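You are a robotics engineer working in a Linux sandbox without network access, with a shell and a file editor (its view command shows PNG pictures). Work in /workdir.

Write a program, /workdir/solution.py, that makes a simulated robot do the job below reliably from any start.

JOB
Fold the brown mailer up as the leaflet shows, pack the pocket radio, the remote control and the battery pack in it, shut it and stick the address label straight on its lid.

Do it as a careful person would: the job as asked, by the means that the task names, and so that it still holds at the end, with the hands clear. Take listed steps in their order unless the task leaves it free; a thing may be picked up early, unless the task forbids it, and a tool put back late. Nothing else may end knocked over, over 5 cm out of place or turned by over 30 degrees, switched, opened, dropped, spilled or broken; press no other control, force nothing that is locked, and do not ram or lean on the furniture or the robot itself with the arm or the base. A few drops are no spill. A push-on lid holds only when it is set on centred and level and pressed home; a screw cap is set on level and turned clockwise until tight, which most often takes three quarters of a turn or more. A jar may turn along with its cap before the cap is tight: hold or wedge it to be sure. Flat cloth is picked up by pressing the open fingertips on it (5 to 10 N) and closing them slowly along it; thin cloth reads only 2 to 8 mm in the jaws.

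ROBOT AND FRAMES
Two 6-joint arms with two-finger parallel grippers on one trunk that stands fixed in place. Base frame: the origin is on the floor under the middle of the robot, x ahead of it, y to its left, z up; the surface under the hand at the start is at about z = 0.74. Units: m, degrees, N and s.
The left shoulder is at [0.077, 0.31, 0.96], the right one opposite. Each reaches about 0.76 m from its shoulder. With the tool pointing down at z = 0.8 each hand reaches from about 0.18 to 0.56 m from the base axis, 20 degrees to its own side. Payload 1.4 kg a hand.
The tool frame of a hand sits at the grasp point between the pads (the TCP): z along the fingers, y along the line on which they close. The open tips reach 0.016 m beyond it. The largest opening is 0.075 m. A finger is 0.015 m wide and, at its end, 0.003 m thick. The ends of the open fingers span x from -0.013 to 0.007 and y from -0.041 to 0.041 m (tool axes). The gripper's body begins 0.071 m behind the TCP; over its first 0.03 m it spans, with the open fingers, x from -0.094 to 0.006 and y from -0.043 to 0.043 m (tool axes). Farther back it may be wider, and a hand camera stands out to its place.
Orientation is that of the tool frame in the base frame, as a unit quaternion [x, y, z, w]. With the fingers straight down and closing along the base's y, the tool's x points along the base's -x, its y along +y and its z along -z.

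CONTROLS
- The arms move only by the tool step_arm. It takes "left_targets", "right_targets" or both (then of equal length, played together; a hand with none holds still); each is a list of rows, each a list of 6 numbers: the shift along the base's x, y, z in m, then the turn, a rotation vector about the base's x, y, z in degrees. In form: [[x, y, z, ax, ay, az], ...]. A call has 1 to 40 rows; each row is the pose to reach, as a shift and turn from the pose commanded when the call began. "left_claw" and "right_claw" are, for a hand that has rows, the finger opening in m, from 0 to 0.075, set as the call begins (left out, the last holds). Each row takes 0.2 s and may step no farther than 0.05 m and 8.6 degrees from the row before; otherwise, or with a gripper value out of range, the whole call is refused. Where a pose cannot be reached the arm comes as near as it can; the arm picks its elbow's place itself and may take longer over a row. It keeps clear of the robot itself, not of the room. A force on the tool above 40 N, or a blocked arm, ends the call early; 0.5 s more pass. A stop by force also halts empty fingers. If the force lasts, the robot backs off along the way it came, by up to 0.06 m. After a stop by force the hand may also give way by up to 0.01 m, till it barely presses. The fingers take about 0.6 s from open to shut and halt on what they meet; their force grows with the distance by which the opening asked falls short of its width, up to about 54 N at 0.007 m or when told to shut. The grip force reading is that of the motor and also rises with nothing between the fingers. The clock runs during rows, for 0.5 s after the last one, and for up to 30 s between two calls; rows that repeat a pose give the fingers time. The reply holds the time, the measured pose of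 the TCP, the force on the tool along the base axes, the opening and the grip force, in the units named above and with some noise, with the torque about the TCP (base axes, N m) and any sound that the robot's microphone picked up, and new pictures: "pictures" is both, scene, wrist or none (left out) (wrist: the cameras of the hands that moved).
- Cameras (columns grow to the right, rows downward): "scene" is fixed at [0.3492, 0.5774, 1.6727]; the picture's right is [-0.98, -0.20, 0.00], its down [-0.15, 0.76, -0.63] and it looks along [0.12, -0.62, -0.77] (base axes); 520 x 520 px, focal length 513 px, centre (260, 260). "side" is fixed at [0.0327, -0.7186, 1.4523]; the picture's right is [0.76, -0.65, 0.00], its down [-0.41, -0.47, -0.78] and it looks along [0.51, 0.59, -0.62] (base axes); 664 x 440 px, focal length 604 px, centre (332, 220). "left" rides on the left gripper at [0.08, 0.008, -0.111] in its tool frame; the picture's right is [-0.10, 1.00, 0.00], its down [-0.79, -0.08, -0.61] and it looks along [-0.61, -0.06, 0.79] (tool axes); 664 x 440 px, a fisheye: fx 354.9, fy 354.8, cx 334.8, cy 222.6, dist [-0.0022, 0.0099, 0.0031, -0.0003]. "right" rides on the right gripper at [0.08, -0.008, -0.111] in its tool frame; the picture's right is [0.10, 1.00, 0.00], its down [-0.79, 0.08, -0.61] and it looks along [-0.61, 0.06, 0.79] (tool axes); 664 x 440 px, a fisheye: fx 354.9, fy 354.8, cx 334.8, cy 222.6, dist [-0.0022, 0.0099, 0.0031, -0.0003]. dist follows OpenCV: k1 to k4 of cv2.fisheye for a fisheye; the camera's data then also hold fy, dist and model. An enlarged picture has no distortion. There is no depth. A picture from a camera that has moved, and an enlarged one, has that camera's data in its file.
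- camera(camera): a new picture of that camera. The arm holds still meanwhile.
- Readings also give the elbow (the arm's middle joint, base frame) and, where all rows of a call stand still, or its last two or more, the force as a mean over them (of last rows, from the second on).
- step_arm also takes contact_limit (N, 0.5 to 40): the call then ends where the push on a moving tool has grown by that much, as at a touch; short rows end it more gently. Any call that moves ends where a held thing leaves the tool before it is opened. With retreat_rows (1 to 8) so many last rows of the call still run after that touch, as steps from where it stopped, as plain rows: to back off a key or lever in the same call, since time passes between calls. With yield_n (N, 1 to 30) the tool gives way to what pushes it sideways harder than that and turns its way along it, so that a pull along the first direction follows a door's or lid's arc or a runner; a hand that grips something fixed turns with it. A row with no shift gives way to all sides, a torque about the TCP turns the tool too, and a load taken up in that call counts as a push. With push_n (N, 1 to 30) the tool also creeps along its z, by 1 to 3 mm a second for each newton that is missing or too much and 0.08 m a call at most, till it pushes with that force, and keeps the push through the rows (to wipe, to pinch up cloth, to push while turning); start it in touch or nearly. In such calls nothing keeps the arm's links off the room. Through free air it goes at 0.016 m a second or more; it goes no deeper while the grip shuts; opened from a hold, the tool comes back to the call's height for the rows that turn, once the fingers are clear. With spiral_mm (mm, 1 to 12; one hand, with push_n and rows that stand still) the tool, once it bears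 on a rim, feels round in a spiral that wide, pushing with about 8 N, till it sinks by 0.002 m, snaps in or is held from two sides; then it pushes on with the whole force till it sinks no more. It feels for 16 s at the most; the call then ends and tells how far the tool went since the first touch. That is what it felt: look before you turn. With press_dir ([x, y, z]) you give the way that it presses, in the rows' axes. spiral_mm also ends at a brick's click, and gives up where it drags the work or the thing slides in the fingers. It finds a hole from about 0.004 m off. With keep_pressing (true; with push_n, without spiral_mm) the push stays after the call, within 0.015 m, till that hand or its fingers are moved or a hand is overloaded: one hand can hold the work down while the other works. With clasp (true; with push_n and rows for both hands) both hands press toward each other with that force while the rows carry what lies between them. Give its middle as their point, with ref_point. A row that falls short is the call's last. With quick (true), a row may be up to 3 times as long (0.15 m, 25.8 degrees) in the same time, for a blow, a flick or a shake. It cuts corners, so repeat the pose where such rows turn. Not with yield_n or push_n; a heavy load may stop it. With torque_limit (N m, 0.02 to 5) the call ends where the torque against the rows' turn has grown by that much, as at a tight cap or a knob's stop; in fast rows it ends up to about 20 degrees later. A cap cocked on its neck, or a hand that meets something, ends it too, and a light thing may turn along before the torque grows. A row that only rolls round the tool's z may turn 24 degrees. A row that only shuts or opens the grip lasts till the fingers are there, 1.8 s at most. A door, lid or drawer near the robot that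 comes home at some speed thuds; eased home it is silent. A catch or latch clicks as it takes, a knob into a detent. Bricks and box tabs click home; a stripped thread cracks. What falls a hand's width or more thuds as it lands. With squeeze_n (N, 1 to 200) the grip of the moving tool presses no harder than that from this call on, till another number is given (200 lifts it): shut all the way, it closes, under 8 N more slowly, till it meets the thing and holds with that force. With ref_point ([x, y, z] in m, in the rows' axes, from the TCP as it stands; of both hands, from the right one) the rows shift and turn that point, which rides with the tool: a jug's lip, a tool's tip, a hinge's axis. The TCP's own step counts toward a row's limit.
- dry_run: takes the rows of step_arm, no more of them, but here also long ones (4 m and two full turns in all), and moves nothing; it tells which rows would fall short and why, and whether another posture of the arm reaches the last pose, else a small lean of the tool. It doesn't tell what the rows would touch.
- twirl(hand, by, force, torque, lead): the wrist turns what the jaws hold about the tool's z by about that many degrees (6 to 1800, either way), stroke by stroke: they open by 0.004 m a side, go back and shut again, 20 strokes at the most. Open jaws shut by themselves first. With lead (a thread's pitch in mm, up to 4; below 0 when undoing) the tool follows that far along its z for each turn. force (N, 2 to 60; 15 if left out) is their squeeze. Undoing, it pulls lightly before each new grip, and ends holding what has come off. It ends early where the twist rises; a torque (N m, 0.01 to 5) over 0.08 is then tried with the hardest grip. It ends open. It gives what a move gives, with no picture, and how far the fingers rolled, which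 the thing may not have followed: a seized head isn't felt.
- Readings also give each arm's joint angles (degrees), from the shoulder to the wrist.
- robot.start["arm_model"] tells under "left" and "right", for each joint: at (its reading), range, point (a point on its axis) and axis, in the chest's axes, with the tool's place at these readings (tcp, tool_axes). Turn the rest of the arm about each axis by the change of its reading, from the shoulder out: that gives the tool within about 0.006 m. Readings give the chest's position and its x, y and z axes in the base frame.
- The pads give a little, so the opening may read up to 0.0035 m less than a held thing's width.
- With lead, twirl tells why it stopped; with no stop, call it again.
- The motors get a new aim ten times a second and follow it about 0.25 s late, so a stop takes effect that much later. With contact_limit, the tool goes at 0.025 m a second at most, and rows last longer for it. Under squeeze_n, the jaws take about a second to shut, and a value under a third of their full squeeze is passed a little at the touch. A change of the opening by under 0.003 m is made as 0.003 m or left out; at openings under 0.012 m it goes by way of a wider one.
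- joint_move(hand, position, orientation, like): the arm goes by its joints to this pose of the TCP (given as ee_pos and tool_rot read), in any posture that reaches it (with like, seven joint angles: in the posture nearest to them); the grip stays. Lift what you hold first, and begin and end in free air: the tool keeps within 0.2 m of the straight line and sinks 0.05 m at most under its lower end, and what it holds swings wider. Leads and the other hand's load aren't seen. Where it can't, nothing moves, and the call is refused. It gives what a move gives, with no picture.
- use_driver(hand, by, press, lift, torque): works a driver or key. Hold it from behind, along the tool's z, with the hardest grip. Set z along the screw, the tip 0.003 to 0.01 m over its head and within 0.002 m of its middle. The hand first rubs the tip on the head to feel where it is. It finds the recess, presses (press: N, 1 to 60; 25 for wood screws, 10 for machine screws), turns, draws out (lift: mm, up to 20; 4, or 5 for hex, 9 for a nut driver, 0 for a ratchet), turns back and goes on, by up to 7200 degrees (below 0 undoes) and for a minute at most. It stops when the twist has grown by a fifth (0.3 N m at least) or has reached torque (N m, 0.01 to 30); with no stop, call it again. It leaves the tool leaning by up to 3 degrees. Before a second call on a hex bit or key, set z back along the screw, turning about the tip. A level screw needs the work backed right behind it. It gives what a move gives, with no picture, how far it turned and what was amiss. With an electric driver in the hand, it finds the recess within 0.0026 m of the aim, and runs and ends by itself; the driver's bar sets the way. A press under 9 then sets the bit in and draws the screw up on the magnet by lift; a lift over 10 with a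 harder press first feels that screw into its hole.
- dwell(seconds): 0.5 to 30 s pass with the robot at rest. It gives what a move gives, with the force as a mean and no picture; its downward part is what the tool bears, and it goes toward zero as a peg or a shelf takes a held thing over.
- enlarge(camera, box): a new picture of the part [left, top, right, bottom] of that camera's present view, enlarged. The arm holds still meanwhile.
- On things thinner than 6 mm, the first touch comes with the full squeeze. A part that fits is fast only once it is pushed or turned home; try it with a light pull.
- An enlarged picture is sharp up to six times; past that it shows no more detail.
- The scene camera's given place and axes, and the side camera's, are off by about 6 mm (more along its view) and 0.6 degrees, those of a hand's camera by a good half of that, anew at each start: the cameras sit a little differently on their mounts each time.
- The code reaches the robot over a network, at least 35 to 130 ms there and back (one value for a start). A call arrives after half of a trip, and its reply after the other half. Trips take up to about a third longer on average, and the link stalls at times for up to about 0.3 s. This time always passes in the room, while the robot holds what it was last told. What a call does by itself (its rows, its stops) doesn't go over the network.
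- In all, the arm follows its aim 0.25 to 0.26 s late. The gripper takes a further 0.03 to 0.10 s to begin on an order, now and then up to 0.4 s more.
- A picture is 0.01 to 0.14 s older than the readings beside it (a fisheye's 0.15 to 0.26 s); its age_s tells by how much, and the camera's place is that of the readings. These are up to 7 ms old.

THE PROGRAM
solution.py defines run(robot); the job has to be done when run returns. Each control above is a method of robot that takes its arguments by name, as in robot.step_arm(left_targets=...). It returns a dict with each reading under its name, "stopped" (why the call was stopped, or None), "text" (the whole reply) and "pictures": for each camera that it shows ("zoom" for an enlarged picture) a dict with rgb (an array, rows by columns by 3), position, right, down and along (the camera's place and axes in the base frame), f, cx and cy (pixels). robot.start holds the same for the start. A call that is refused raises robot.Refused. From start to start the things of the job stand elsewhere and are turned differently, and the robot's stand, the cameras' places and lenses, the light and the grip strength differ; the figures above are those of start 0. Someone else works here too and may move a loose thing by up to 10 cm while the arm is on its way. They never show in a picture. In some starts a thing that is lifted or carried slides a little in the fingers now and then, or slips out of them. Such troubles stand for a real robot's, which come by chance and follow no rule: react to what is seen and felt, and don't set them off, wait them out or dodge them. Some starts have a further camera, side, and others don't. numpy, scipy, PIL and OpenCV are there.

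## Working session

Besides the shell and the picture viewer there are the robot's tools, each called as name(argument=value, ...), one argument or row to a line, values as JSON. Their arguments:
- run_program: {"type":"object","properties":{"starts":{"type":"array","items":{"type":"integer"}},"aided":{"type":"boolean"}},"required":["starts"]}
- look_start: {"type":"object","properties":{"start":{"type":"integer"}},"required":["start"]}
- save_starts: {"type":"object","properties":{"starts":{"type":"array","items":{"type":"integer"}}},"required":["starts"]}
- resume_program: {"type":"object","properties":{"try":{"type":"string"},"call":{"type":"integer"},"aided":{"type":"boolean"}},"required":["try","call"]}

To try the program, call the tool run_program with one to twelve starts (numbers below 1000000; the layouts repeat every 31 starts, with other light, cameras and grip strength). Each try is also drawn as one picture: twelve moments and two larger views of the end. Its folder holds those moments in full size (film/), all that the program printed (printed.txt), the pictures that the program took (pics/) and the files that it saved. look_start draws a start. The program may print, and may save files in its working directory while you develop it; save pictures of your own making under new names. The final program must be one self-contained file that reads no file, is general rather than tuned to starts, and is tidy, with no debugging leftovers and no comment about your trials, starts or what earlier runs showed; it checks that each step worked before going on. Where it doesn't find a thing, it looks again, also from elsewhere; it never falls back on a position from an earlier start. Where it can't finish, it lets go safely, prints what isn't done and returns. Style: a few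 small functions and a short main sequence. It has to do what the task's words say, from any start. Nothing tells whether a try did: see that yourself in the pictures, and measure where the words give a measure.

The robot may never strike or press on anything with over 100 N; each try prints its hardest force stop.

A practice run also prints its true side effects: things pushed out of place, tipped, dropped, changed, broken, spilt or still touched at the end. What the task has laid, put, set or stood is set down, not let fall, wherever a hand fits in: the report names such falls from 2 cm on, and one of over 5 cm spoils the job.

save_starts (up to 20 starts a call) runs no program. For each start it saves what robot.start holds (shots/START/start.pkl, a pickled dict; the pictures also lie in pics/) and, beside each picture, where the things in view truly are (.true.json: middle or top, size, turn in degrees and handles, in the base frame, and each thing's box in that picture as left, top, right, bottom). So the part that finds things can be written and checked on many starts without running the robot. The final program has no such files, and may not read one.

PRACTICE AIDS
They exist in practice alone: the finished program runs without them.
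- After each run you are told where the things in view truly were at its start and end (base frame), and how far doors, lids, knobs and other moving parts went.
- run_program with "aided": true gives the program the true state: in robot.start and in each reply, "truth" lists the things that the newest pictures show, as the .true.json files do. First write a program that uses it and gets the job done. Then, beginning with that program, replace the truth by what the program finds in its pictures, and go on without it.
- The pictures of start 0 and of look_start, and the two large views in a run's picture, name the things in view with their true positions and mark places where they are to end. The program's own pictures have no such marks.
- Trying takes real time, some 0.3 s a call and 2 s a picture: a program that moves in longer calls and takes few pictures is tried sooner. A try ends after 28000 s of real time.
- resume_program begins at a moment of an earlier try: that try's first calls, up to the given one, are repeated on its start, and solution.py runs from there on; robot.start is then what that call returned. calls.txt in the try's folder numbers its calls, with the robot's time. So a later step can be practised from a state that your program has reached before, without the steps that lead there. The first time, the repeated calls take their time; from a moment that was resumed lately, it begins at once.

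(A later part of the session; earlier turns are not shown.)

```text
truly, parts that move: brown mailer front wall turns from 90 (shut) to 0 (open) degrees: 0 at the start, -2.1 to 161.3 on the way, 89.3 at the end; brown mailer right front ear turns from 90 (shut) to 0 (open) degrees: -0 at the start, -74.1 to 162.8 on the way, 89.5 at the end; brown mailer right outer wall turns from 90 (shut) to 0 (open) degrees: -0 at the start, -0 to 90.4 on the way, 89.6 at the end; brown mailer left front ear turns from 90 (shut) to 0 (open) degrees: -0 at the start, -78.3 to 165.6 on the way, 89.5 at the end; brown mailer right wall top turns from 90 (shut) to 0 (open) degrees: 0 at the start, -0.1 to 99 on the way, 84.9 at the end; brown mailer right inner wall turns from 90 (shut) to 0 (open) degrees: 0 at the start, -0.1 to 106.9 on the way, 94.5 at the end; brown mailer back wall turns from 90 (shut) to 0 (open) degrees: -0 at the start, -0.1 to 110.5 on the way, 91.1 at the end; brown mailer left outer wall turns from 90 (shut) to 0 (open) degrees: -0 at the start, -0 to 90.4 on the way, 89.6 at the end
the mailer is folded, packed, shut and labelled

start 1026: the program ran to its end; ended at 853 s after 482 calls; force stops 0; side effects: none; picture: runs/151_start1026/film.png
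truly, at the start (base frame, m): brown mailer middle [0.389, -0.014, 0.741], turned -63.0 degrees; pocket radio middle [0.341, 0.297, 0.748], turned -126.0 degrees; brown mailer inside top [0.392, -0.012, 0.743], turned -63.0 degrees; remote control middle [0.447, 0.323, 0.748], turned -91.0 degrees; battery pack middle [0.548, 0.297, 0.748], turned -84.0 degrees; address label middle [0.487, -0.307, 0.815], turned -94.0 degrees; brown mailer front wall middle [0.311, -0.054, 0.741], turned to 0.0 degrees (shut 90.0, open 0.0); brown mailer right front ear middle [0.366, -0.159, 0.741], turned to -0.0 degrees (shut 90.0, open 0.0); brown mailer right outer wall middle [0.449, -0.132, 0.741], turned to -0.0 degrees (shut 90.0, open 0.0); brown mailer left front ear middle [0.257, 0.052, 0.741], turned to -0.0 degrees (shut 90.0, open 0.0); brown mailer right wall top middle [0.466, -0.165, 0.741], turned to 0.0 degrees (shut 90.0, open 0.0); brown mailer back wall middle [0.467, 0.026, 0.741], turned to -0.0 degrees (shut 90.0, open 0.0); brown mailer right inner wall middle [0.483, -0.198, 0.741], turned to 0.0 degrees (shut 90.0, open 0.0); brown mailer left outer wall middle [0.328, 0.104, 0.741], turned to -0.0 degrees (shut 90.0, open 0.0); brown mailer right back ear middle [0.52, -0.08, 0.741], turned to 0.0 degrees (shut 90.0, open 0.0); brown mailer left wall top middle [0.311, 0.137, 0.741], turned to 0.0 degrees (shut 90.0, open 0.0)
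truly, at the end (base frame, m): brown mailer middle [0.427, -0.001, 0.741], turned -71.0 degrees; brown mailer inside top [0.431, 0.0, 0.743], turned -71.0 degrees; battery pack middle [0.436, 0.005, 0.782], turned -72.0 degrees; address label middle [0.432, -0.019, 0.809], turned -71.0 degrees; brown mailer left wall top middle [0.397, 0.089, 0.81], turned to 84.3 degrees (shut 90.0, open 0.0); brown mailer right wall top middle [0.457, -0.091, 0.81], turned to 84.8 degrees (shut 90.0, open 0.0); brown mailer right front ear middle [0.428, -0.101, 0.774], turned to 89.5 degrees (shut 90.0, open 0.0); brown mailer left outer wall middle [0.396, 0.092, 0.776], turned to 89.6 degrees (shut 90.0, open 0.0); brown mailer left lid wing middle [0.401, 0.082, 0.782], turned to 89.1 degrees (shut 90.0, open 0.0); brown mailer left inner wall middle [0.398, 0.086, 0.777], turned to 95.1 degrees (shut 90.0, open 0.0); brown mailer left back ear middle [0.425, 0.099, 0.774], turned to 89.5 degrees (shut 90.0, open 0.0); brown mailer right outer wall middle [0.458, -0.094, 0.776], turned to 89.6 degrees (shut 90.0, open 0.0); brown mailer left front ear middle [0.368, 0.08, 0.774], turned to 89.5 degrees (shut 90.0, open 0.0); brown mailer right lid wing middle [0.456, -0.083, 0.782], turned to 89.1 degrees (shut 90.0, open 0.0); brown mailer right inner wall middle [0.456, -0.088, 0.777], turned to 94.6 degrees (shut 90.0, open 0.0); brown mailer right back ear middle [0.485, -0.082, 0.774], turned to 89.5 degrees (shut 90.0, open 0.0)
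truly, parts that move: brown mailer front wall turns from 90 (shut) to 0 (open) degrees: 0 at the start, -3.3 to 160.6 on the way, 89.3 at the end; brown mailer right front ear turns from 90 (shut) to 0 (open) degrees: -0 at the start, -70.4 to 163 on the way, 89.5 at the end; brown mailer right outer wall turns from 90 (shut) to 0 (open) degrees: -0 at the start, -0 to 90.4 on the way, 89.6 at the end; brown mailer left front ear turns from 90 (shut) to 0 (open) degrees: -0 at the start, -76.1 to 165.1 on the way, 89.5 at the end; brown mailer right wall top turns from 90 (shut) to 0 (open) degrees: 0 at the start, 0 to 99.5 on the way, 84.8 at the end; brown mailer back wall turns from 90 (shut) to 0 (open) degrees: -0 at the start, -0.1 to 110.5 on the way, 91.1 at the end; brown mailer right inner wall turns from 90 (shut) to 0 (open) degrees: 0 at the start, -0.1 to 108.2 on the way, 94.6 at the end; brown mailer left outer wall turns from 90 (shut) to 0 (open) degrees: -0 at the start, -0 to 90.4 on the way, 89.6 at the end
the mailer is folded, packed, shut and labelled

start 1027: the program ran to its end; ended at 896 s after 505 calls; force stops 0; side effects: none; picture: runs/151_start1027/film.png
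truly, at the start (base frame, m): brown mailer middle [0.308, -0.177, 0.741], turned -99.0 degrees; pocket radio middle [0.282, 0.183, 0.748], turned -70.0 degrees; brown mailer inside top [0.312, -0.178, 0.743], turned -99.0 degrees; remote control middle [0.381, 0.214, 0.748], turned -89.0 degrees; battery pack middle [0.452, 0.145, 0.748], turned -79.0 degrees; address label middle [0.397, -0.51, 0.815], turned -84.0 degrees; brown mailer left inner wall middle [0.342, 0.027, 0.741], turned to 0.0 degrees (shut 90.0, open 0.0); brown mailer right outer wall middle [0.287, -0.308, 0.741], turned to -0.0 degrees (shut 90.0, open 0.0); brown mailer left wall top middle [0.336, -0.009, 0.741], turned to 0.0 degrees (shut 90.0, open 0.0); brown mailer right back ear middle [0.374, -0.308, 0.741], turned to 0.0 degrees (shut 90.0, open 0.0); brown mailer left front ear middle [0.242, -0.046, 0.741], turned to -0.0 degrees (shut 90.0, open 0.0); brown mailer right wall top middle [0.281, -0.345, 0.741], turned to 0.0 degrees (shut 90.0, open 0.0); brown mailer left outer wall middle [0.33, -0.046, 0.741], turned to -0.0 degrees (shut 90.0, open 0.0); brown mailer back wall middle [0.395, -0.191, 0.741], turned to -0.0 degrees (shut 90.0, open 0.0); brown mailer right front ear middle [0.204, -0.28, 0.741], turned to -0.0 degrees (shut 90.0, open 0.0); brown mailer front wall middle [0.222, -0.163, 0.741], turned to 0.0 degrees (shut 90.0, open 0.0)
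truly, at the end (base frame, m): brown mailer middle [0.432, -0.007, 0.741], turned -72.0 degrees; pocket radio middle [0.437, -0.003, 0.751], turned -73.0 degrees; brown mailer inside top [0.436, -0.006, 0.743], turned -72.0 degrees; remote control middle [0.437, -0.004, 0.767], turned -74.0 degrees; battery pack middle [0.439, -0.003, 0.782], turned -71.0 degrees; address label middle [0.436, -0.028, 0.809], turned -72.0 degrees; brown mailer left wall top middle [0.402, 0.083, 0.81], turned to 85.8 degrees (shut 90.0, open 0.0); brown mailer right wall top middle [0.462, -0.097, 0.81], turned to 86.2 degrees (shut 90.0, open 0.0); brown mailer right front ear middle [0.433, -0.107, 0.774], turned to 89.5 degrees (shut 90.0, open 0.0); brown mailer left outer wall middle [0.401, 0.086, 0.776], turned to 89.6 degrees (shut 90.0, open 0.0); brown mailer left lid wing middle [0.406, 0.076, 0.782], turned to 89.1 degrees (shut 90.0, open 0.0); brown mailer right outer wall middle [0.463, -0.101, 0.776], turned to 89.6 degrees (shut 90.0, open 0.0); brown mailer left inner wall middle [0.403, 0.08, 0.777], turned to 93.6 degrees (shut 90.0, open 0.0); brown mailer left back ear middle [0.43, 0.092, 0.774], turned to 89.5 degrees (shut 90.0, open 0.0); brown mailer right lid wing middle [0.461, -0.089, 0.782], turned to 89.1 degrees (shut 90.0, open 0.0); brown mailer right inner wall middle [0.461, -0.094, 0.777], turned to 93.2 degrees (shut 90.0, open 0.0)
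truly, parts that move: brown mailer left inner wall turns from 90 (shut) to 0 (open) degrees: 0 at the start, -0.8 to 110 on the way, 93.6 at the end; brown mailer right outer wall turns from 90 (shut) to 0 (open) degrees: -0 at the start, -0 to 90.4 on the way, 89.6 at the end; brown mailer left wall top turns from 90 (shut) to 0 (open) degrees: 0 at the start, -0.9 to 99.2 on the way, 85.8 at the end; brown mailer right back ear turns from 90 (shut) to 0 (open) degrees: 0 at the start, 0 to 149.3 on the way, 89.5 at the end; brown mailer left front ear turns from 90 (shut) to 0 (open) degrees: -0 at the start, -76.2 to 165.2 on the way, 89.5 at the end; brown mailer right wall top turns from 90 (shut) to 0 (open) degrees: 0 at the start, -0.2 to 99.5 on the way, 86.2 at the end; brown mailer left outer wall turns from 90 (shut) to 0 (open) degrees: -0 at the start, -0 to 90.4 on the way, 89.6 at the end; brown mailer back wall turns from 90 (shut) to 0 (open) degrees: -0 at the start, -0.2 to 108.5 on the way, 91.1 at the end
pack: the remote control is not where it was
the mailer is folded, packed, shut and labelled

start 1028: the program ran to its end; ended at 889 s after 502 calls; force stops 0; side effects: none; picture: runs/151_start1028/film.png
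truly, at the start (base frame, m): brown mailer middle [0.434, -0.062, 0.741], turned -76.0 degrees; pocket radio middle [0.39, 0.29, 0.748], turned -102.0 degrees; brown mailer inside top [0.438, -0.061, 0.743], turned -76.0 degrees; remote control middle [0.479, 0.273, 0.748], turned -97.0 degrees; battery pack middle [0.564, 0.252, 0.748], turned -100.0 degrees; address label middle [0.522, -0.347, 0.815], turned -117.0 degrees; brown mailer front wall middle [0.349, -0.083, 0.741], turned to 0.0 degrees (shut 90.0, open 0.0); brown mailer right front ear middle [0.378, -0.198, 0.741], turned to -0.0 degrees (shut 90.0, open 0.0); brown mailer left front ear middle [0.322, 0.033, 0.741], turned to -0.0 degrees (shut 90.0, open 0.0); brown mailer right outer wall middle [0.465, -0.191, 0.741], turned to -0.0 degrees (shut 90.0, open 0.0); brown mailer right wall top middle [0.474, -0.227, 0.741], turned to 0.0 degrees (shut 90.0, open 0.0); brown mailer left outer wall middle [0.403, 0.067, 0.741], turned to -0.0 degrees (shut 90.0, open 0.0); brown mailer back wall middle [0.52, -0.041, 0.741], turned to -0.0 degrees (shut 90.0, open 0.0); brown mailer right inner wall middle [0.483, -0.263, 0.741], turned to 0.0 degrees (shut 90.0, open 0.0); brown mailer right back ear middle [0.546, -0.157, 0.741], turned to 0.0 degrees (shut 90.0, open 0.0); brown mailer left wall top middle [0.394, 0.103, 0.741], turned to 0.0 degrees (shut 90.0, open 0.0)
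truly, at the end (base frame, m): brown mailer middle [0.434, 0.001, 0.741], turned -108.0 degrees; pocket radio middle [0.442, 0.002, 0.751], turned -110.0 degrees; brown mailer inside top [0.437, 0.0, 0.743], turned -108.0 degrees; remote control middle [0.445, -0.001, 0.767], turned -109.0 degrees; battery pack middle [0.443, -0.003, 0.782], turned -113.0 degrees; address label middle [0.428, -0.02, 0.809], turned -110.0 degrees; brown mailer right wall top middle [0.404, -0.089, 0.81], turned to 83.6 degrees (shut 90.0, open 0.0); brown mailer left wall top middle [0.464, 0.091, 0.81], turned to 84.3 degrees (shut 90.0, open 0.0); brown mailer right outer wall middle [0.403, -0.093, 0.776], turned to 89.6 degrees (shut 90.0, open 0.0); brown mailer left front ear middle [0.435, 0.101, 0.774], turned to 89.5 degrees (shut 90.0, open 0.0); brown mailer right lid wing middle [0.408, -0.082, 0.782], turned to 89.1 degrees (shut 90.0, open 0.0); brown mailer right inner wall middle [0.405, -0.086, 0.777], turned to 95.8 degrees (shut 90.0, open 0.0); brown mailer right back ear middle [0.432, -0.099, 0.774], turned to 89.5 degrees (shut 90.0, open 0.0); brown mailer right front ear middle [0.375, -0.08, 0.774], turned to 89.5 degrees (shut 90.0, open 0.0); brown mailer left outer wall middle [0.465, 0.094, 0.776], turned to 89.6 degrees (shut 90.0, open 0.0); brown mailer left lid wing middle [0.463, 0.083, 0.782], turned to 89.1 degrees (shut 90.0, open 0.0)
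truly, parts that move: brown mailer front wall turns from 90 (shut) to 0 (open) degrees: 0 at the start, -2.2 to 161 on the way, 89.3 at the end; brown mailer right front ear turns from 90 (shut) to 0 (open) degrees: -0 at the start, -72.1 to 164.7 on the way, 89.5 at the end; brown mailer left front ear turns from 90 (shut) to 0 (open) degrees: -0 at the start, -77.5 to 160.1 on the way, 89.5 at the end; brown mailer right outer wall turns from 90 (shut) to 0 (open) degrees: -0 at the start, -0 to 90.4 on the way, 89.6 at the end; brown mailer right wall top turns from 90 (shut) to 0 (open) degrees: 0 at the start, -0.2 to 98.9 on the way, 83.6 at the end; brown mailer left outer wall turns from 90 (shut) to 0 (open) degrees: -0 at the start, -0 to 90.4 on the way, 89.6 at the end; brown mailer back wall turns from 90 (shut) to 0 (open) degrees: -0 at the start, -0.2 to 109.7 on the way, 91.1 at the end; brown mailer right inner wall turns from 90 (shut) to 0 (open) degrees: 0 at the start, -0.1 to 110.2 on the way, 95.8 at the end
the mailer is folded, packed, shut and labelled

start 1029: the program ran to its end; ended at 914 s after 497 calls; force stops 0; side effects: none; picture: runs/151_start1029/film.png
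truly, at the start (base frame, m): brown mailer middle [0.429, -0.142, 0.741], turned -69.0 degrees; pocket radio middle [0.387, 0.153, 0.748], turned -112.0 degrees; brown mailer inside top [0.432, -0.141, 0.743], turned -69.0 degrees; remote control middle [0.477, 0.2, 0.748], turned -95.0 degrees; battery pack middle [0.549, 0.162, 0.748], turned -62.0 degrees; address label middle [0.479, -0.516, 0.815], turned -94.0 degrees; brown mailer front wall middle [0.347, -0.174, 0.741], turned to 0.0 degrees (shut 90.0, open 0.0); brown mailer left front ear middle [0.305, -0.062, 0.741], turned to -0.0 degrees (shut 90.0, open 0.0); brown mailer right front ear middle [0.391, -0.284, 0.741], turned to -0.0 degrees (shut 90.0, open 0.0); brown mailer left outer wall middle [0.381, -0.018, 0.741], turned to -0.0 degrees (shut 90.0, open 0.0); brown mailer left wall top middle [0.368, 0.016, 0.741], turned to 0.0 degrees (shut 90.0, open 0.0); brown mailer right outer wall middle [0.476, -0.266, 0.741], turned to -0.0 degrees (shut 90.0, open 0.0); brown mailer left inner wall middle [0.354, 0.051, 0.741], turned to 0.0 degrees (shut 90.0, open 0.0); brown mailer back wall middle [0.511, -0.11, 0.741], turned to -0.0 degrees (shut 90.0, open 0.0); brown mailer right wall top middle [0.49, -0.301, 0.741], turned to 0.0 degrees (shut 90.0, open 0.0); brown mailer left back ear middle [0.467, 0.0, 0.741], turned to 0.0 degrees (shut 90.0, open 0.0)
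truly, at the end (base frame, m): brown mailer middle [0.423, -0.004, 0.741], turned -71.0 degrees; pocket radio middle [0.428, 0.005, 0.751], turned -71.0 degrees; brown mailer inside top [0.427, -0.003, 0.743], turned -71.0 degrees; remote control middle [0.429, 0.0, 0.767], turned -72.0 degrees; battery pack middle [0.433, 0.0, 0.782], turned -74.0 degrees; address label middle [0.431, -0.023, 0.809], turned -72.0 degrees; brown mailer left wall top middle [0.393, 0.086, 0.81], turned to 84.1 degrees (shut 90.0, open 0.0); brown mailer right wall top middle [0.454, -0.094, 0.81], turned to 84.3 degrees (shut 90.0, open 0.0); brown mailer right front ear middle [0.425, -0.104, 0.774], turned to 89.5 degrees (shut 90.0, open 0.0); brown mailer left outer wall middle [0.392, 0.089, 0.776], turned to 89.6 degrees (shut 90.0, open 0.0); brown mailer left lid wing middle [0.397, 0.079, 0.782], turned to 89.1 degrees (shut 90.0, open 0.0); brown mailer left inner wall middle [0.394, 0.082, 0.777], turned to 95.2 degrees (shut 90.0, open 0.0); brown mailer left back ear middle [0.42, 0.095, 0.774], turned to 89.5 degrees (shut 90.0, open 0.0); brown mailer right outer wall middle [0.455, -0.098, 0.776], turned to 89.6 degrees (shut 90.0, open 0.0); brown mailer right lid wing middle [0.453, -0.086, 0.782], turned to 89.1 degrees (shut 90.0, open 0.0); brown mailer left front ear middle [0.364, 0.076, 0.774], turned to 89.5 degrees (shut 90.0, open 0.0)
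truly, parts that move: brown mailer front wall turns from 90 (shut) to 0 (open) degrees: 0 at the start, -2.3 to 161.4 on the way, 89.3 at the end; brown mailer left front ear turns from 90 (shut) to 0 (open) degrees: -0 at the start, -78.8 to 165 on the way, 89.5 at the end; brown mailer right front ear turns from 90 (shut) to 0 (open) degrees: -0 at the start, -75.6 to 164.8 on the way, 89.5 at the end; brown mailer left outer wall turns from 90 (shut) to 0 (open) degrees: -0 at the start, -0 to 90.4 on the way, 89.6 at the end; brown mailer left wall top turns from 90 (shut) to 0 (open) degrees: 0 at the start, -0.8 to 98.9 on the way, 84.1 at the end; brown mailer right outer wall turns from 90 (shut) to 0 (open) degrees: -0 at the start, -0 to 90.4 on the way, 89.6 at the end; brown mailer left inner wall turns from 90 (shut) to 0 (open) degrees: 0 at the start, -0.6 to 110.5 on the way, 95.2 at the end; brown mailer back wall turns from 90 (shut) to 0 (open) degrees: -0 at the start, -0.2 to 111 on the way, 91.1 at the end
the mailer is folded, packed, shut and labelled

start 1030: the program ran to its end; ended at 897 s after 491 calls; force stops 0; side effects: none; picture: runs/151_start1030/film.png
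truly, at the start (base frame, m): brown mailer middle [0.378, -0.108, 0.741], turned -119.0 degrees; pocket radio middle [0.345, 0.229, 0.748], turned -86.0 degrees; brown mailer inside top [0.381, -0.11, 0.743], turned -119.0 degrees; remote control middle [0.434, 0.238, 0.748], turned -83.0 degrees; battery pack middle [0.544, 0.21, 0.748], turned -120.0 degrees; address label middle [0.442, -0.45, 0.815], turned -83.0 degrees; brown mailer front wall middle [0.301, -0.065, 0.741], turned to 0.0 degrees (shut 90.0, open 0.0); brown mailer right front ear middle [0.244, -0.169, 0.741], turned to -0.0 degrees (shut 90.0, open 0.0); brown mailer left front ear middle [0.36, 0.038, 0.741], turned to -0.0 degrees (shut 90.0, open 0.0); brown mailer right outer wall middle [0.313, -0.223, 0.741], turned to -0.0 degrees (shut 90.0, open 0.0); brown mailer right wall top middle [0.294, -0.256, 0.741], turned to -0.0 degrees (shut 90.0, open 0.0); brown mailer back wall middle [0.454, -0.151, 0.741], turned to -0.0 degrees (shut 90.0, open 0.0); brown mailer left wall top middle [0.461, 0.04, 0.741], turned to 0.0 degrees (shut 90.0, open 0.0); brown mailer right back ear middle [0.395, -0.254, 0.741], turned to 0.0 degrees (shut 90.0, open 0.0); brown mailer left outer wall middle [0.442, 0.008, 0.741], turned to -0.0 degrees (shut 90.0, open 0.0); brown mailer left inner wall middle [0.479, 0.072, 0.741], turned to 0.0 degrees (shut 90.0, open 0.0)
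truly, at the end (base frame, m): brown mailer middle [0.425, -0.002, 0.741], turned -70.0 degrees; pocket radio middle [0.428, 0.006, 0.751], turned -70.0 degrees; brown mailer inside top [0.428, -0.001, 0.743], turned -70.0 degrees; battery pack middle [0.432, 0.001, 0.782], turned -69.0 degrees; address label middle [0.432, -0.017, 0.809], turned -70.0 degrees; brown mailer left wall top middle [0.392, 0.087, 0.81], turned to 84.2 degrees (shut 90.0, open 0.0); brown mailer right wall top middle [0.458, -0.091, 0.81], turned to 83.6 degrees (shut 90.0, open 0.0); brown mailer right front ear middle [0.429, -0.102, 0.774], turned to 89.5 degrees (shut 90.0, open 0.0); brown mailer left outer wall middle [0.391, 0.091, 0.776], turned to 89.6 degrees (shut 90.0, open 0.0); brown mailer left lid wing middle [0.396, 0.081, 0.782], turned to 89.1 degrees (shut 90.0, open 0.0); brown mailer left back ear middle [0.42, 0.097, 0.774], turned to 89.5 degrees (shut 90.0, open 0.0); brown mailer left inner wall middle [0.393, 0.084, 0.777], turned to 95.1 degrees (shut 90.0, open 0.0); brown mailer right outer wall middle [0.459, -0.094, 0.776], turned to 89.6 degrees (shut 90.0, open 0.0); brown mailer right lid wing middle [0.456, -0.083, 0.782], turned to 89.1 degrees (shut 90.0, open 0.0); brown mailer right inner wall middle [0.456, -0.088, 0.777], turned to 95.8 degrees (shut 90.0, open 0.0); brown mailer left front ear middle [0.363, 0.077, 0.774], turned to 89.5 degrees (shut 90.0, open 0.0)
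truly, parts that move: brown mailer front wall turns from 90 (shut) to 0 (open) degrees: 0 at the start, -1.2 to 160.8 on the way, 89.3 at the end; brown mailer right front ear turns from 90 (shut) to 0 (open) degrees: -0 at the start, -71 to 161.8 on the way, 89.5 at the end; brown mailer left front ear turns from 90 (shut) to 0 (open) degrees: -0 at the start, -76.8 to 165.4 on the way, 89.5 at the end; brown mailer right outer wall turns from 90 (shut) to 0 (open) degrees: -0 at the start, -0 to 90.4 on the way, 89.6 at the end; brown mailer right wall top turns from 90 (shut) to 0 (open) degrees: -0 at the start, -0 to 99.1 on the way, 83.6 at the end; brown mailer back wall turns from 90 (shut) to 0 (open) degrees: -0 at the start, -0.2 to 109.9 on the way, 91 at the end; brown mailer left wall top turns from 90 (shut) to 0 (open) degrees: 0 at the start, -0.3 to 98.3 on the way, 84.2 at the end; brown mailer right back ear turns from 90 (shut) to 0 (open) degrees: 0 at the start, 0 to 141.2 on the way, 89.5 at the end
the mailer is folded, packed, shut and labelled

start 1031: the program ran to its end; ended at 329 s after 190 calls; force stops 1, the hardest at 40 N; side effects: none; picture: runs/151_start1031/film.png
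truly, at the start (base frame, m): brown mailer middle [0.412, 0.006, 0.741], turned -97.0 degrees; pocket radio middle [0.314, 0.32, 0.748], turned -84.0 degrees; brown mailer inside top [0.416, 0.006, 0.743], turned -97.0 degrees; remote control middle [0.417, 0.363, 0.748], turned -92.0 degrees; battery pack middle [0.484, 0.338, 0.748], turned -85.0 degrees; address label middle [0.463, -0.326, 0.815], turned -75.0 degrees; brown mailer left front ear middle [0.341, 0.135, 0.741], turned to -0.0 degrees (shut 90.0, open 0.0); brown mailer left inner wall middle [0.438, 0.211, 0.741], turned to 0.0 degrees (shut 90.0, open 0.0); brown mailer left wall top middle [0.433, 0.175, 0.741], turned to 0.0 degrees (shut 90.0, open 0.0); brown mailer left outer wall middle [0.429, 0.138, 0.741], turned to -0.0 degrees (shut 90.0, open 0.0); label feeder middle [0.499, -0.316, 0.777], turned -75.0 degrees; brown mailer front wall middle [0.325, 0.017, 0.741], turned to 0.0 degrees (shut 90.0, open 0.0); brown mailer right inner wall middle [0.386, -0.199, 0.741], turned to 0.0 degrees (shut 90.0, open 0.0); brown mailer left back ear middle [0.513, 0.113, 0.741], turned to 0.0 degrees (shut 90.0, open 0.0); duster middle [0.495, -0.572, 0.761], its own corners [[0.571, -0.52, 0.741], [0.576, -0.598, 0.741], [0.42, -0.607, 0.741], [0.524, -0.53, 0.768]], 23% lying open; brown mailer right wall top middle [0.391, -0.162, 0.741], turned to 0.0 degrees (shut 90.0, open 0.0)
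truly, at the end (base frame, m): brown mailer middle [0.4, 0.135, 0.741], turned -87.0 degrees; pocket radio middle [0.314, 0.32, 0.748], turned -84.0 degrees; brown mailer inside top [0.404, 0.136, 0.743], turned -87.0 degrees; remote control middle [0.417, 0.363, 0.748], turned -92.0 degrees; battery pack middle [0.484, 0.338, 0.748], turned -85.0 degrees; address label middle [0.463, -0.326, 0.815], turned -75.0 degrees; brown mailer left inner wall middle [0.389, 0.315, 0.813], turned to 1.2 degrees (shut 90.0, open 0.0); brown mailer left wall top middle [0.391, 0.288, 0.788], turned to 1.2 degrees (shut 90.0, open 0.0); brown mailer left front ear middle [0.358, 0.229, 0.778], turned to 88.1 degrees (shut 90.0, open 0.0); brown mailer left outer wall middle [0.392, 0.26, 0.764], turned to 40.3 degrees (shut 90.0, open 0.0); brown mailer left back ear middle [0.452, 0.238, 0.781], turned to 79.5 degrees (shut 90.0, open 0.0); brown mailer front wall middle [0.34, 0.132, 0.775], turned to 79.9 degrees (shut 90.0, open 0.0); brown mailer right inner wall middle [0.412, -0.071, 0.742], turned to -0.1 degrees (shut 90.0, open 0.0); brown mailer left lid wing middle [0.525, 0.255, 0.832], turned to 1.1 degrees (shut 90.0, open 0.0); brown mailer right wall top middle [0.41, -0.034, 0.742], turned to -0.1 degrees (shut 90.0, open 0.0); brown mailer right front ear middle [0.346, 0.013, 0.773], turned to -2.4 degrees (shut 90.0, open 0.0)
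truly, parts that move: brown mailer left front ear turns from 90 (shut) to 0 (open) degrees: -0 at the start, -74 to 165.2 on the way, 88.1 at the end; brown mailer left inner wall turns from 90 (shut) to 0 (open) degrees: 0 at the start, -0.1 to 11.7 on the way, 1.2 at the end; brown mailer left wall top turns from 90 (shut) to 0 (open) degrees: 0 at the start, -0.1 to 12.4 on the way, 1.2 at the end; brown mailer left outer wall turns from 90 (shut) to 0 (open) degrees: -0 at the start, -0 to 82.7 on the way, 40.3 at the end; brown mailer front wall turns from 90 (shut) to 0 (open) degrees: 0 at the start, -2.3 to 159.9 on the way, 79.9 at the end; brown mailer right inner wall turns from 90 (shut) to 0 (open) degrees: 0 at the start, -0.1 to 0 on the way, -0.1 at the end; brown mailer left back ear turns from 90 (shut) to 0 (open) degrees: 0 at the start, 0 to 144.7 on the way, 79.5 at the end; brown mailer right wall top turns from 90 (shut) to 0 (open) degrees: 0 at the start, -0.1 to 0 on the way, -0.1 at the end
fold_right: stopped in row 5 (left hand): the force on the tool passed its limit at 40 N (the readings are from after the stop); the commanded pose is now the measured one
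fold_right: the fingers missed the front wall
fold_right: the left arm can't reach [406. 194. 839.]
fold_right: the left arm can't reach [429. 196. 816.]
fold_right: the left arm can't reach [436. 196. 807.]
not done: fold_right, lock_left, lock_right, pack, shut, lay_label, press_label

start 1032: the program ran to its end; ended at 928 s after 498 calls; force stops 0; side effects: none; picture: runs/151_start1032/film.png
truly, at the start (base frame, m): brown mailer middle [0.421, -0.152, 0.741], turned -131.0 degrees; pocket radio middle [0.346, 0.181, 0.748], turned -77.0 degrees; brown mailer inside top [0.425, -0.155, 0.743], turned -131.0 degrees; remote control middle [0.424, 0.21, 0.748], turned -97.0 degrees; battery pack middle [0.535, 0.143, 0.748], turned -104.0 degrees; address label middle [0.469, -0.514, 0.815], turned -72.0 degrees; brown mailer right outer wall middle [0.334, -0.252, 0.741], turned to -0.0 degrees (shut 90.0, open 0.0); brown mailer right wall top middle [0.31, -0.28, 0.741], turned to 0.0 degrees (shut 90.0, open 0.0); brown mailer right front ear middle [0.278, -0.185, 0.741], turned to -0.0 degrees (shut 90.0, open 0.0); brown mailer right inner wall middle [0.286, -0.308, 0.741], turned to 0.0 degrees (shut 90.0, open 0.0); brown mailer right back ear middle [0.408, -0.299, 0.741], turned to 0.0 degrees (shut 90.0, open 0.0); brown mailer front wall middle [0.355, -0.094, 0.741], turned to 0.0 degrees (shut 90.0, open 0.0); brown mailer back wall middle [0.488, -0.21, 0.741], turned to -0.0 degrees (shut 90.0, open 0.0); brown mailer right lid wing middle [0.479, -0.351, 0.741], turned to 0.0 degrees (shut 90.0, open 0.0); brown mailer left front ear middle [0.435, -0.006, 0.741], turned to -0.0 degrees (shut 90.0, open 0.0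); brown mailer lid middle [0.553, -0.267, 0.741], turned to -0.0 degrees (shut 90.0, open 0.0)
truly, at the end (base frame, m): brown mailer middle [0.43, -0.002, 0.741], turned -60.0 degrees; pocket radio middle [0.435, 0.004, 0.751], turned -61.0 degrees; brown mailer inside top [0.434, 0.0, 0.743], turned -60.0 degrees; remote control middle [0.434, 0.001, 0.767], turned -60.0 degrees; battery pack middle [0.436, -0.003, 0.782], turned -63.0 degrees; address label middle [0.436, -0.021, 0.809], turned -63.0 degrees; brown mailer left wall top middle [0.384, 0.081, 0.81], turned to 85.3 degrees (shut 90.0, open 0.0); brown mailer right wall top middle [0.477, -0.085, 0.81], turned to 84.9 degrees (shut 90.0, open 0.0); brown mailer right front ear middle [0.451, -0.099, 0.774], turned to 89.5 degrees (shut 90.0, open 0.0); brown mailer left back ear middle [0.409, 0.096, 0.774], turned to 89.5 degrees (shut 90.0, open 0.0); brown mailer left outer wall middle [0.382, 0.084, 0.776], turned to 89.6 degrees (shut 90.0, open 0.0); brown mailer left lid wing middle [0.389, 0.075, 0.782], turned to 89.1 degrees (shut 90.0, open 0.0); brown mailer left inner wall middle [0.385, 0.078, 0.777], turned to 94.1 degrees (shut 90.0, open 0.0); brown mailer right outer wall middle [0.479, -0.087, 0.776], turned to 89.6 degrees (shut 90.0, open 0.0); brown mailer right lid wing middle [0.475, -0.077, 0.782], turned to 89.1 degrees (shut 90.0, open 0.0); brown mailer left front ear middle [0.357, 0.066, 0.774], turned to 89.5 degrees (shut 90.0, open 0.0)
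truly, parts that move: brown mailer right outer wall turns from 90 (shut) to 0 (open) degrees: -0 at the start, -0 to 90.4 on the way, 89.6 at the end; brown mailer right wall top turns from 90 (shut) to 0 (open) degrees: 0 at the start, -0.1 to 99.5 on the way, 84.9 at the end; brown mailer right front ear turns from 90 (shut) to 0 (open) degrees: -0 at the start, -73.4 to 164.7 on the way, 89.5 at the end; brown mailer right inner wall turns from 90 (shut) to 0 (open) degrees: 0 at the start, -0.1 to 109.6 on the way, 94.5 at the end; brown mailer right back ear turns from 90 (shut) to 0 (open) degrees: 0 at the start, 0 to 146.9 on the way, 89.5 at the end; brown mailer front wall turns from 90 (shut) to 0 (open) degrees: 0 at the start, -2.6 to 161.1 on the way, 89.3 at the end; brown mailer back wall turns from 90 (shut) to 0 (open) degrees: -0 at the start, -0.2 to 110.5 on the way, 91.1 at the end; brown mailer right lid wing turns from 90 (shut) to 0 (open) degrees: 0 at the start, -0.1 to 99.8 on the way, 89.1 at the end
the mailer is folded, packed, shut and labelled

start 1033: the program ran to its end; ended at 889 s after 482 calls; force stops 0; side effects: none; picture: runs/151_start1033/film.png
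truly, at the start (base frame, m): brown mailer middle [0.421, -0.069, 0.741], turned -112.0 degrees; pocket radio middle [0.367, 0.249, 0.748], turned -88.0 degrees; brown mailer inside top [0.424, -0.071, 0.743], turned -112.0 degrees; remote control middle [0.514, 0.334, 0.748], turned -117.0 degrees; battery pack middle [0.559, 0.215, 0.748], turned -98.0 degrees; address label middle [0.522, -0.373, 0.815], turned -107.0 degrees; brown mailer right inner wall middle [0.344, -0.261, 0.741], turned to 0.0 degrees (shut 90.0, open 0.0); brown mailer right wall top middle [0.358, -0.227, 0.741], turned to 0.0 degrees (shut 90.0, open 0.0); label feeder middle [0.558, -0.384, 0.777], turned -107.0 degrees; brown mailer right outer wall middle [0.372, -0.192, 0.741], turned to -0.0 degrees (shut 90.0, open 0.0); brown mailer right back ear middle [0.457, -0.212, 0.741], turned to 0.0 degrees (shut 90.0, open 0.0); brown mailer right front ear middle [0.296, -0.148, 0.741], turned to -0.0 degrees (shut 90.0, open 0.0); duster middle [0.545, -0.622, 0.761], its own corners [[0.621, -0.57, 0.741], [0.626, -0.648, 0.741], [0.47, -0.657, 0.741], [0.574, -0.58, 0.768]], 23% lying open; brown mailer right lid wing middle [0.541, -0.238, 0.741], turned to 0.0 degrees (shut 90.0, open 0.0); teal shorts middle [0.639, 0.559, 0.776], its own corners (two of the hem, then the upper outer ends) [[0.589, 0.572, 0.741], [0.594, 0.454, 0.741], [0.705, 0.441, 0.744], [0.727, 0.59, 0.742]], the middle of its top edge [0.659, 0.484, 0.741], 18% lying open
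truly, at the end (base frame, m): brown mailer middle [0.43, -0.004, 0.741], turned -71.0 degrees; pocket radio middle [0.435, 0.005, 0.751], turned -72.0 degrees; brown mailer inside top [0.434, -0.003, 0.743], turned -71.0 degrees; remote control middle [0.437, -0.006, 0.767], turned 109.0 degrees; battery pack middle [0.439, -0.003, 0.782], turned -72.0 degrees; address label middle [0.438, -0.023, 0.809], turned -71.0 degrees; brown mailer left wall top middle [0.399, 0.086, 0.81], turned to 85.1 degrees (shut 90.0, open 0.0); brown mailer right wall top middle [0.461, -0.094, 0.81], turned to 84.8 degrees (shut 90.0, open 0.0); brown mailer right front ear middle [0.432, -0.104, 0.774], turned to 89.5 degrees (shut 90.0, open 0.0); brown mailer left outer wall middle [0.398, 0.089, 0.776], turned to 89.6 degrees (shut 90.0, open 0.0); brown mailer left lid wing middle [0.403, 0.079, 0.782], turned to 89.1 degrees (shut 90.0, open 0.0); brown mailer left inner wall middle [0.4, 0.082, 0.777], turned to 94.3 degrees (shut 90.0, open 0.0); brown mailer left back ear middle [0.427, 0.095, 0.774], turned to 89.5 degrees (shut 90.0, open 0.0); brown mailer right outer wall middle [0.462, -0.097, 0.776], turned to 89.6 degrees (shut 90.0, open 0.0); brown mailer right lid wing middle [0.46, -0.086, 0.782], turned to 89.1 degrees (shut 90.0, open 0.0); brown mailer left front ear middle [0.37, 0.076, 0.774], turned to 89.5 degrees (shut 90.0, open 0.0)
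truly, parts that move: brown mailer right inner wall turns from 90 (shut) to 0 (open) degrees: 0 at the start, -0.2 to 110.5 on the way, 94.6 at the end; brown mailer right wall top turns from 90 (shut) to 0 (open) degrees: 0 at the start, -0.3 to 99.6 on the way, 84.8 at the end; brown mailer right outer wall turns from 90 (shut) to 0 (open) degrees: -0 at the start, -0 to 90.4 on the way, 89.6 at the end; brown mailer right back ear turns from 90 (shut) to 0 (open) degrees: 0 at the start, 0 to 148.6 on the way, 89.5 at the end; brown mailer right front ear turns from 90 (shut) to 0 (open) degrees: -0 at the start, -71 to 164.5 on the way, 89.5 at the end; brown mailer right lid wing turns from 90 (shut) to 0 (open) degrees: 0 at the start, 0 to 101 on the way, 89.1 at the end; brown mailer left front ear turns from 90 (shut) to 0 (open) degrees: -0 at the start, -76.4 to 164.5 on the way, 89.5 at the end; brown mailer front wall turns from 90 (shut) to 0 (open) degrees: 0 at the start, -2.3 to 160.7 on the way, 89.3 at the end
the mailer is folded, packed, shut and labelled

start 1034: the program ran to its end; ended at 875 s after 486 calls; force stops 0; side effects: none; picture: runs/151_start1034/film.png
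truly, at the start (base frame, m): brown mailer middle [0.466, -0.055, 0.741], turned -100.0 degrees; pocket radio middle [0.404, 0.333, 0.748], turned -87.0 degrees; brown mailer inside top [0.47, -0.056, 0.743], turned -100.0 degrees; remote control middle [0.49, 0.34, 0.748], turned -94.0 degrees; battery pack middle [0.57, 0.271, 0.748], turned -62.0 degrees; address label middle [0.532, -0.379, 0.815], turned -61.0 degrees; brown mailer left front ear middle [0.402, 0.077, 0.741], turned to -0.0 degrees (shut 90.0, open 0.0); brown mailer front wall middle [0.379, -0.039, 0.741], turned to 0.0 degrees (shut 90.0, open 0.0); brown mailer right front ear middle [0.359, -0.157, 0.741], turned to -0.0 degrees (shut 90.0, open 0.0); brown mailer left wall top middle [0.497, 0.112, 0.741], turned to 0.0 degrees (shut 90.0, open 0.0); brown mailer left outer wall middle [0.49, 0.075, 0.741], turned to -0.0 degrees (shut 90.0, open 0.0); brown mailer left inner wall middle [0.503, 0.148, 0.741], turned to 0.0 degrees (shut 90.0, open 0.0); brown mailer right outer wall middle [0.442, -0.186, 0.741], turned to -0.0 degrees (shut 90.0, open 0.0); brown mailer right wall top middle [0.435, -0.222, 0.741], turned to 0.0 degrees (shut 90.0, open 0.0); brown mailer right inner wall middle [0.428, -0.259, 0.741], turned to 0.0 degrees (shut 90.0, open 0.0); brown mailer left back ear middle [0.572, 0.046, 0.741], turned to 0.0 degrees (shut 90.0, open 0.0)
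truly, at the end (base frame, m): brown mailer middle [0.428, 0.001, 0.741], turned -71.0 degrees; pocket radio middle [0.435, 0.006, 0.751], turned -71.0 degrees; brown mailer inside top [0.432, 0.002, 0.743], turned -71.0 degrees; remote control middle [0.434, 0.006, 0.767], turned -71.0 degrees; battery pack middle [0.435, 0.003, 0.782], turned -75.0 degrees; address label middle [0.435, -0.02, 0.809], turned -71.0 degrees; brown mailer left wall top middle [0.396, 0.091, 0.81], turned to 85.1 degrees (shut 90.0, open 0.0); brown mailer right wall top middle [0.459, -0.089, 0.81], turned to 85.9 degrees (shut 90.0, open 0.0); brown mailer right front ear middle [0.431, -0.099, 0.774], turned to 89.5 degrees (shut 90.0, open 0.0); brown mailer left outer wall middle [0.395, 0.094, 0.776], turned to 89.6 degrees (shut 90.0, open 0.0); brown mailer left lid wing middle [0.401, 0.084, 0.782], turned to 89.1 degrees (shut 90.0, open 0.0); brown mailer left inner wall middle [0.398, 0.087, 0.777], turned to 94.3 degrees (shut 90.0, open 0.0); brown mailer left back ear middle [0.424, 0.1, 0.774], turned to 89.5 degrees (shut 90.0, open 0.0); brown mailer right outer wall middle [0.46, -0.092, 0.776], turned to 89.6 degrees (shut 90.0, open 0.0); brown mailer left front ear middle [0.368, 0.08, 0.774], turned to 89.5 degrees (shut 90.0, open 0.0); brown mailer right lid wing middle [0.458, -0.081, 0.782], turned to 89.1 degrees (shut 90.0, open 0.0)
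truly, parts that move: brown mailer left front ear turns from 90 (shut) to 0 (open) degrees: -0 at the start, -77.5 to 165.6 on the way, 89.5 at the end; brown mailer front wall turns from 90 (shut) to 0 (open) degrees: 0 at the start, -2.7 to 161 on the way, 89.3 at the end; brown mailer right front ear turns from 90 (shut) to 0 (open) degrees: -0 at the start, -72.1 to 164.9 on the way, 89.5 at the end; brown mailer left wall top turns from 90 (shut) to 0 (open) degrees: 0 at the start, 0 to 98.9 on the way, 85.1 at the end; brown mailer left outer wall turns from 90 (shut) to 0 (open) degrees: -0 at the start, -0 to 90.4 on the way, 89.6 at the end; brown mailer left inner wall turns from 90 (shut) to 0 (open) degrees: 0 at the start, 0 to 109.8 on the way, 94.3 at the end; brown mailer right outer wall turns from 90 (shut) to 0 (open) degrees: -0 at the start, -0 to 90.4 on the way, 89.6 at the end; brown mailer right wall top turns from 90 (shut) to 0 (open) degrees: 0 at the start, 0 to 99.5 on the way, 85.9 at the end
pack: the fingers missed the pocket radio
the mailer is folded, packed, shut and labelled
```

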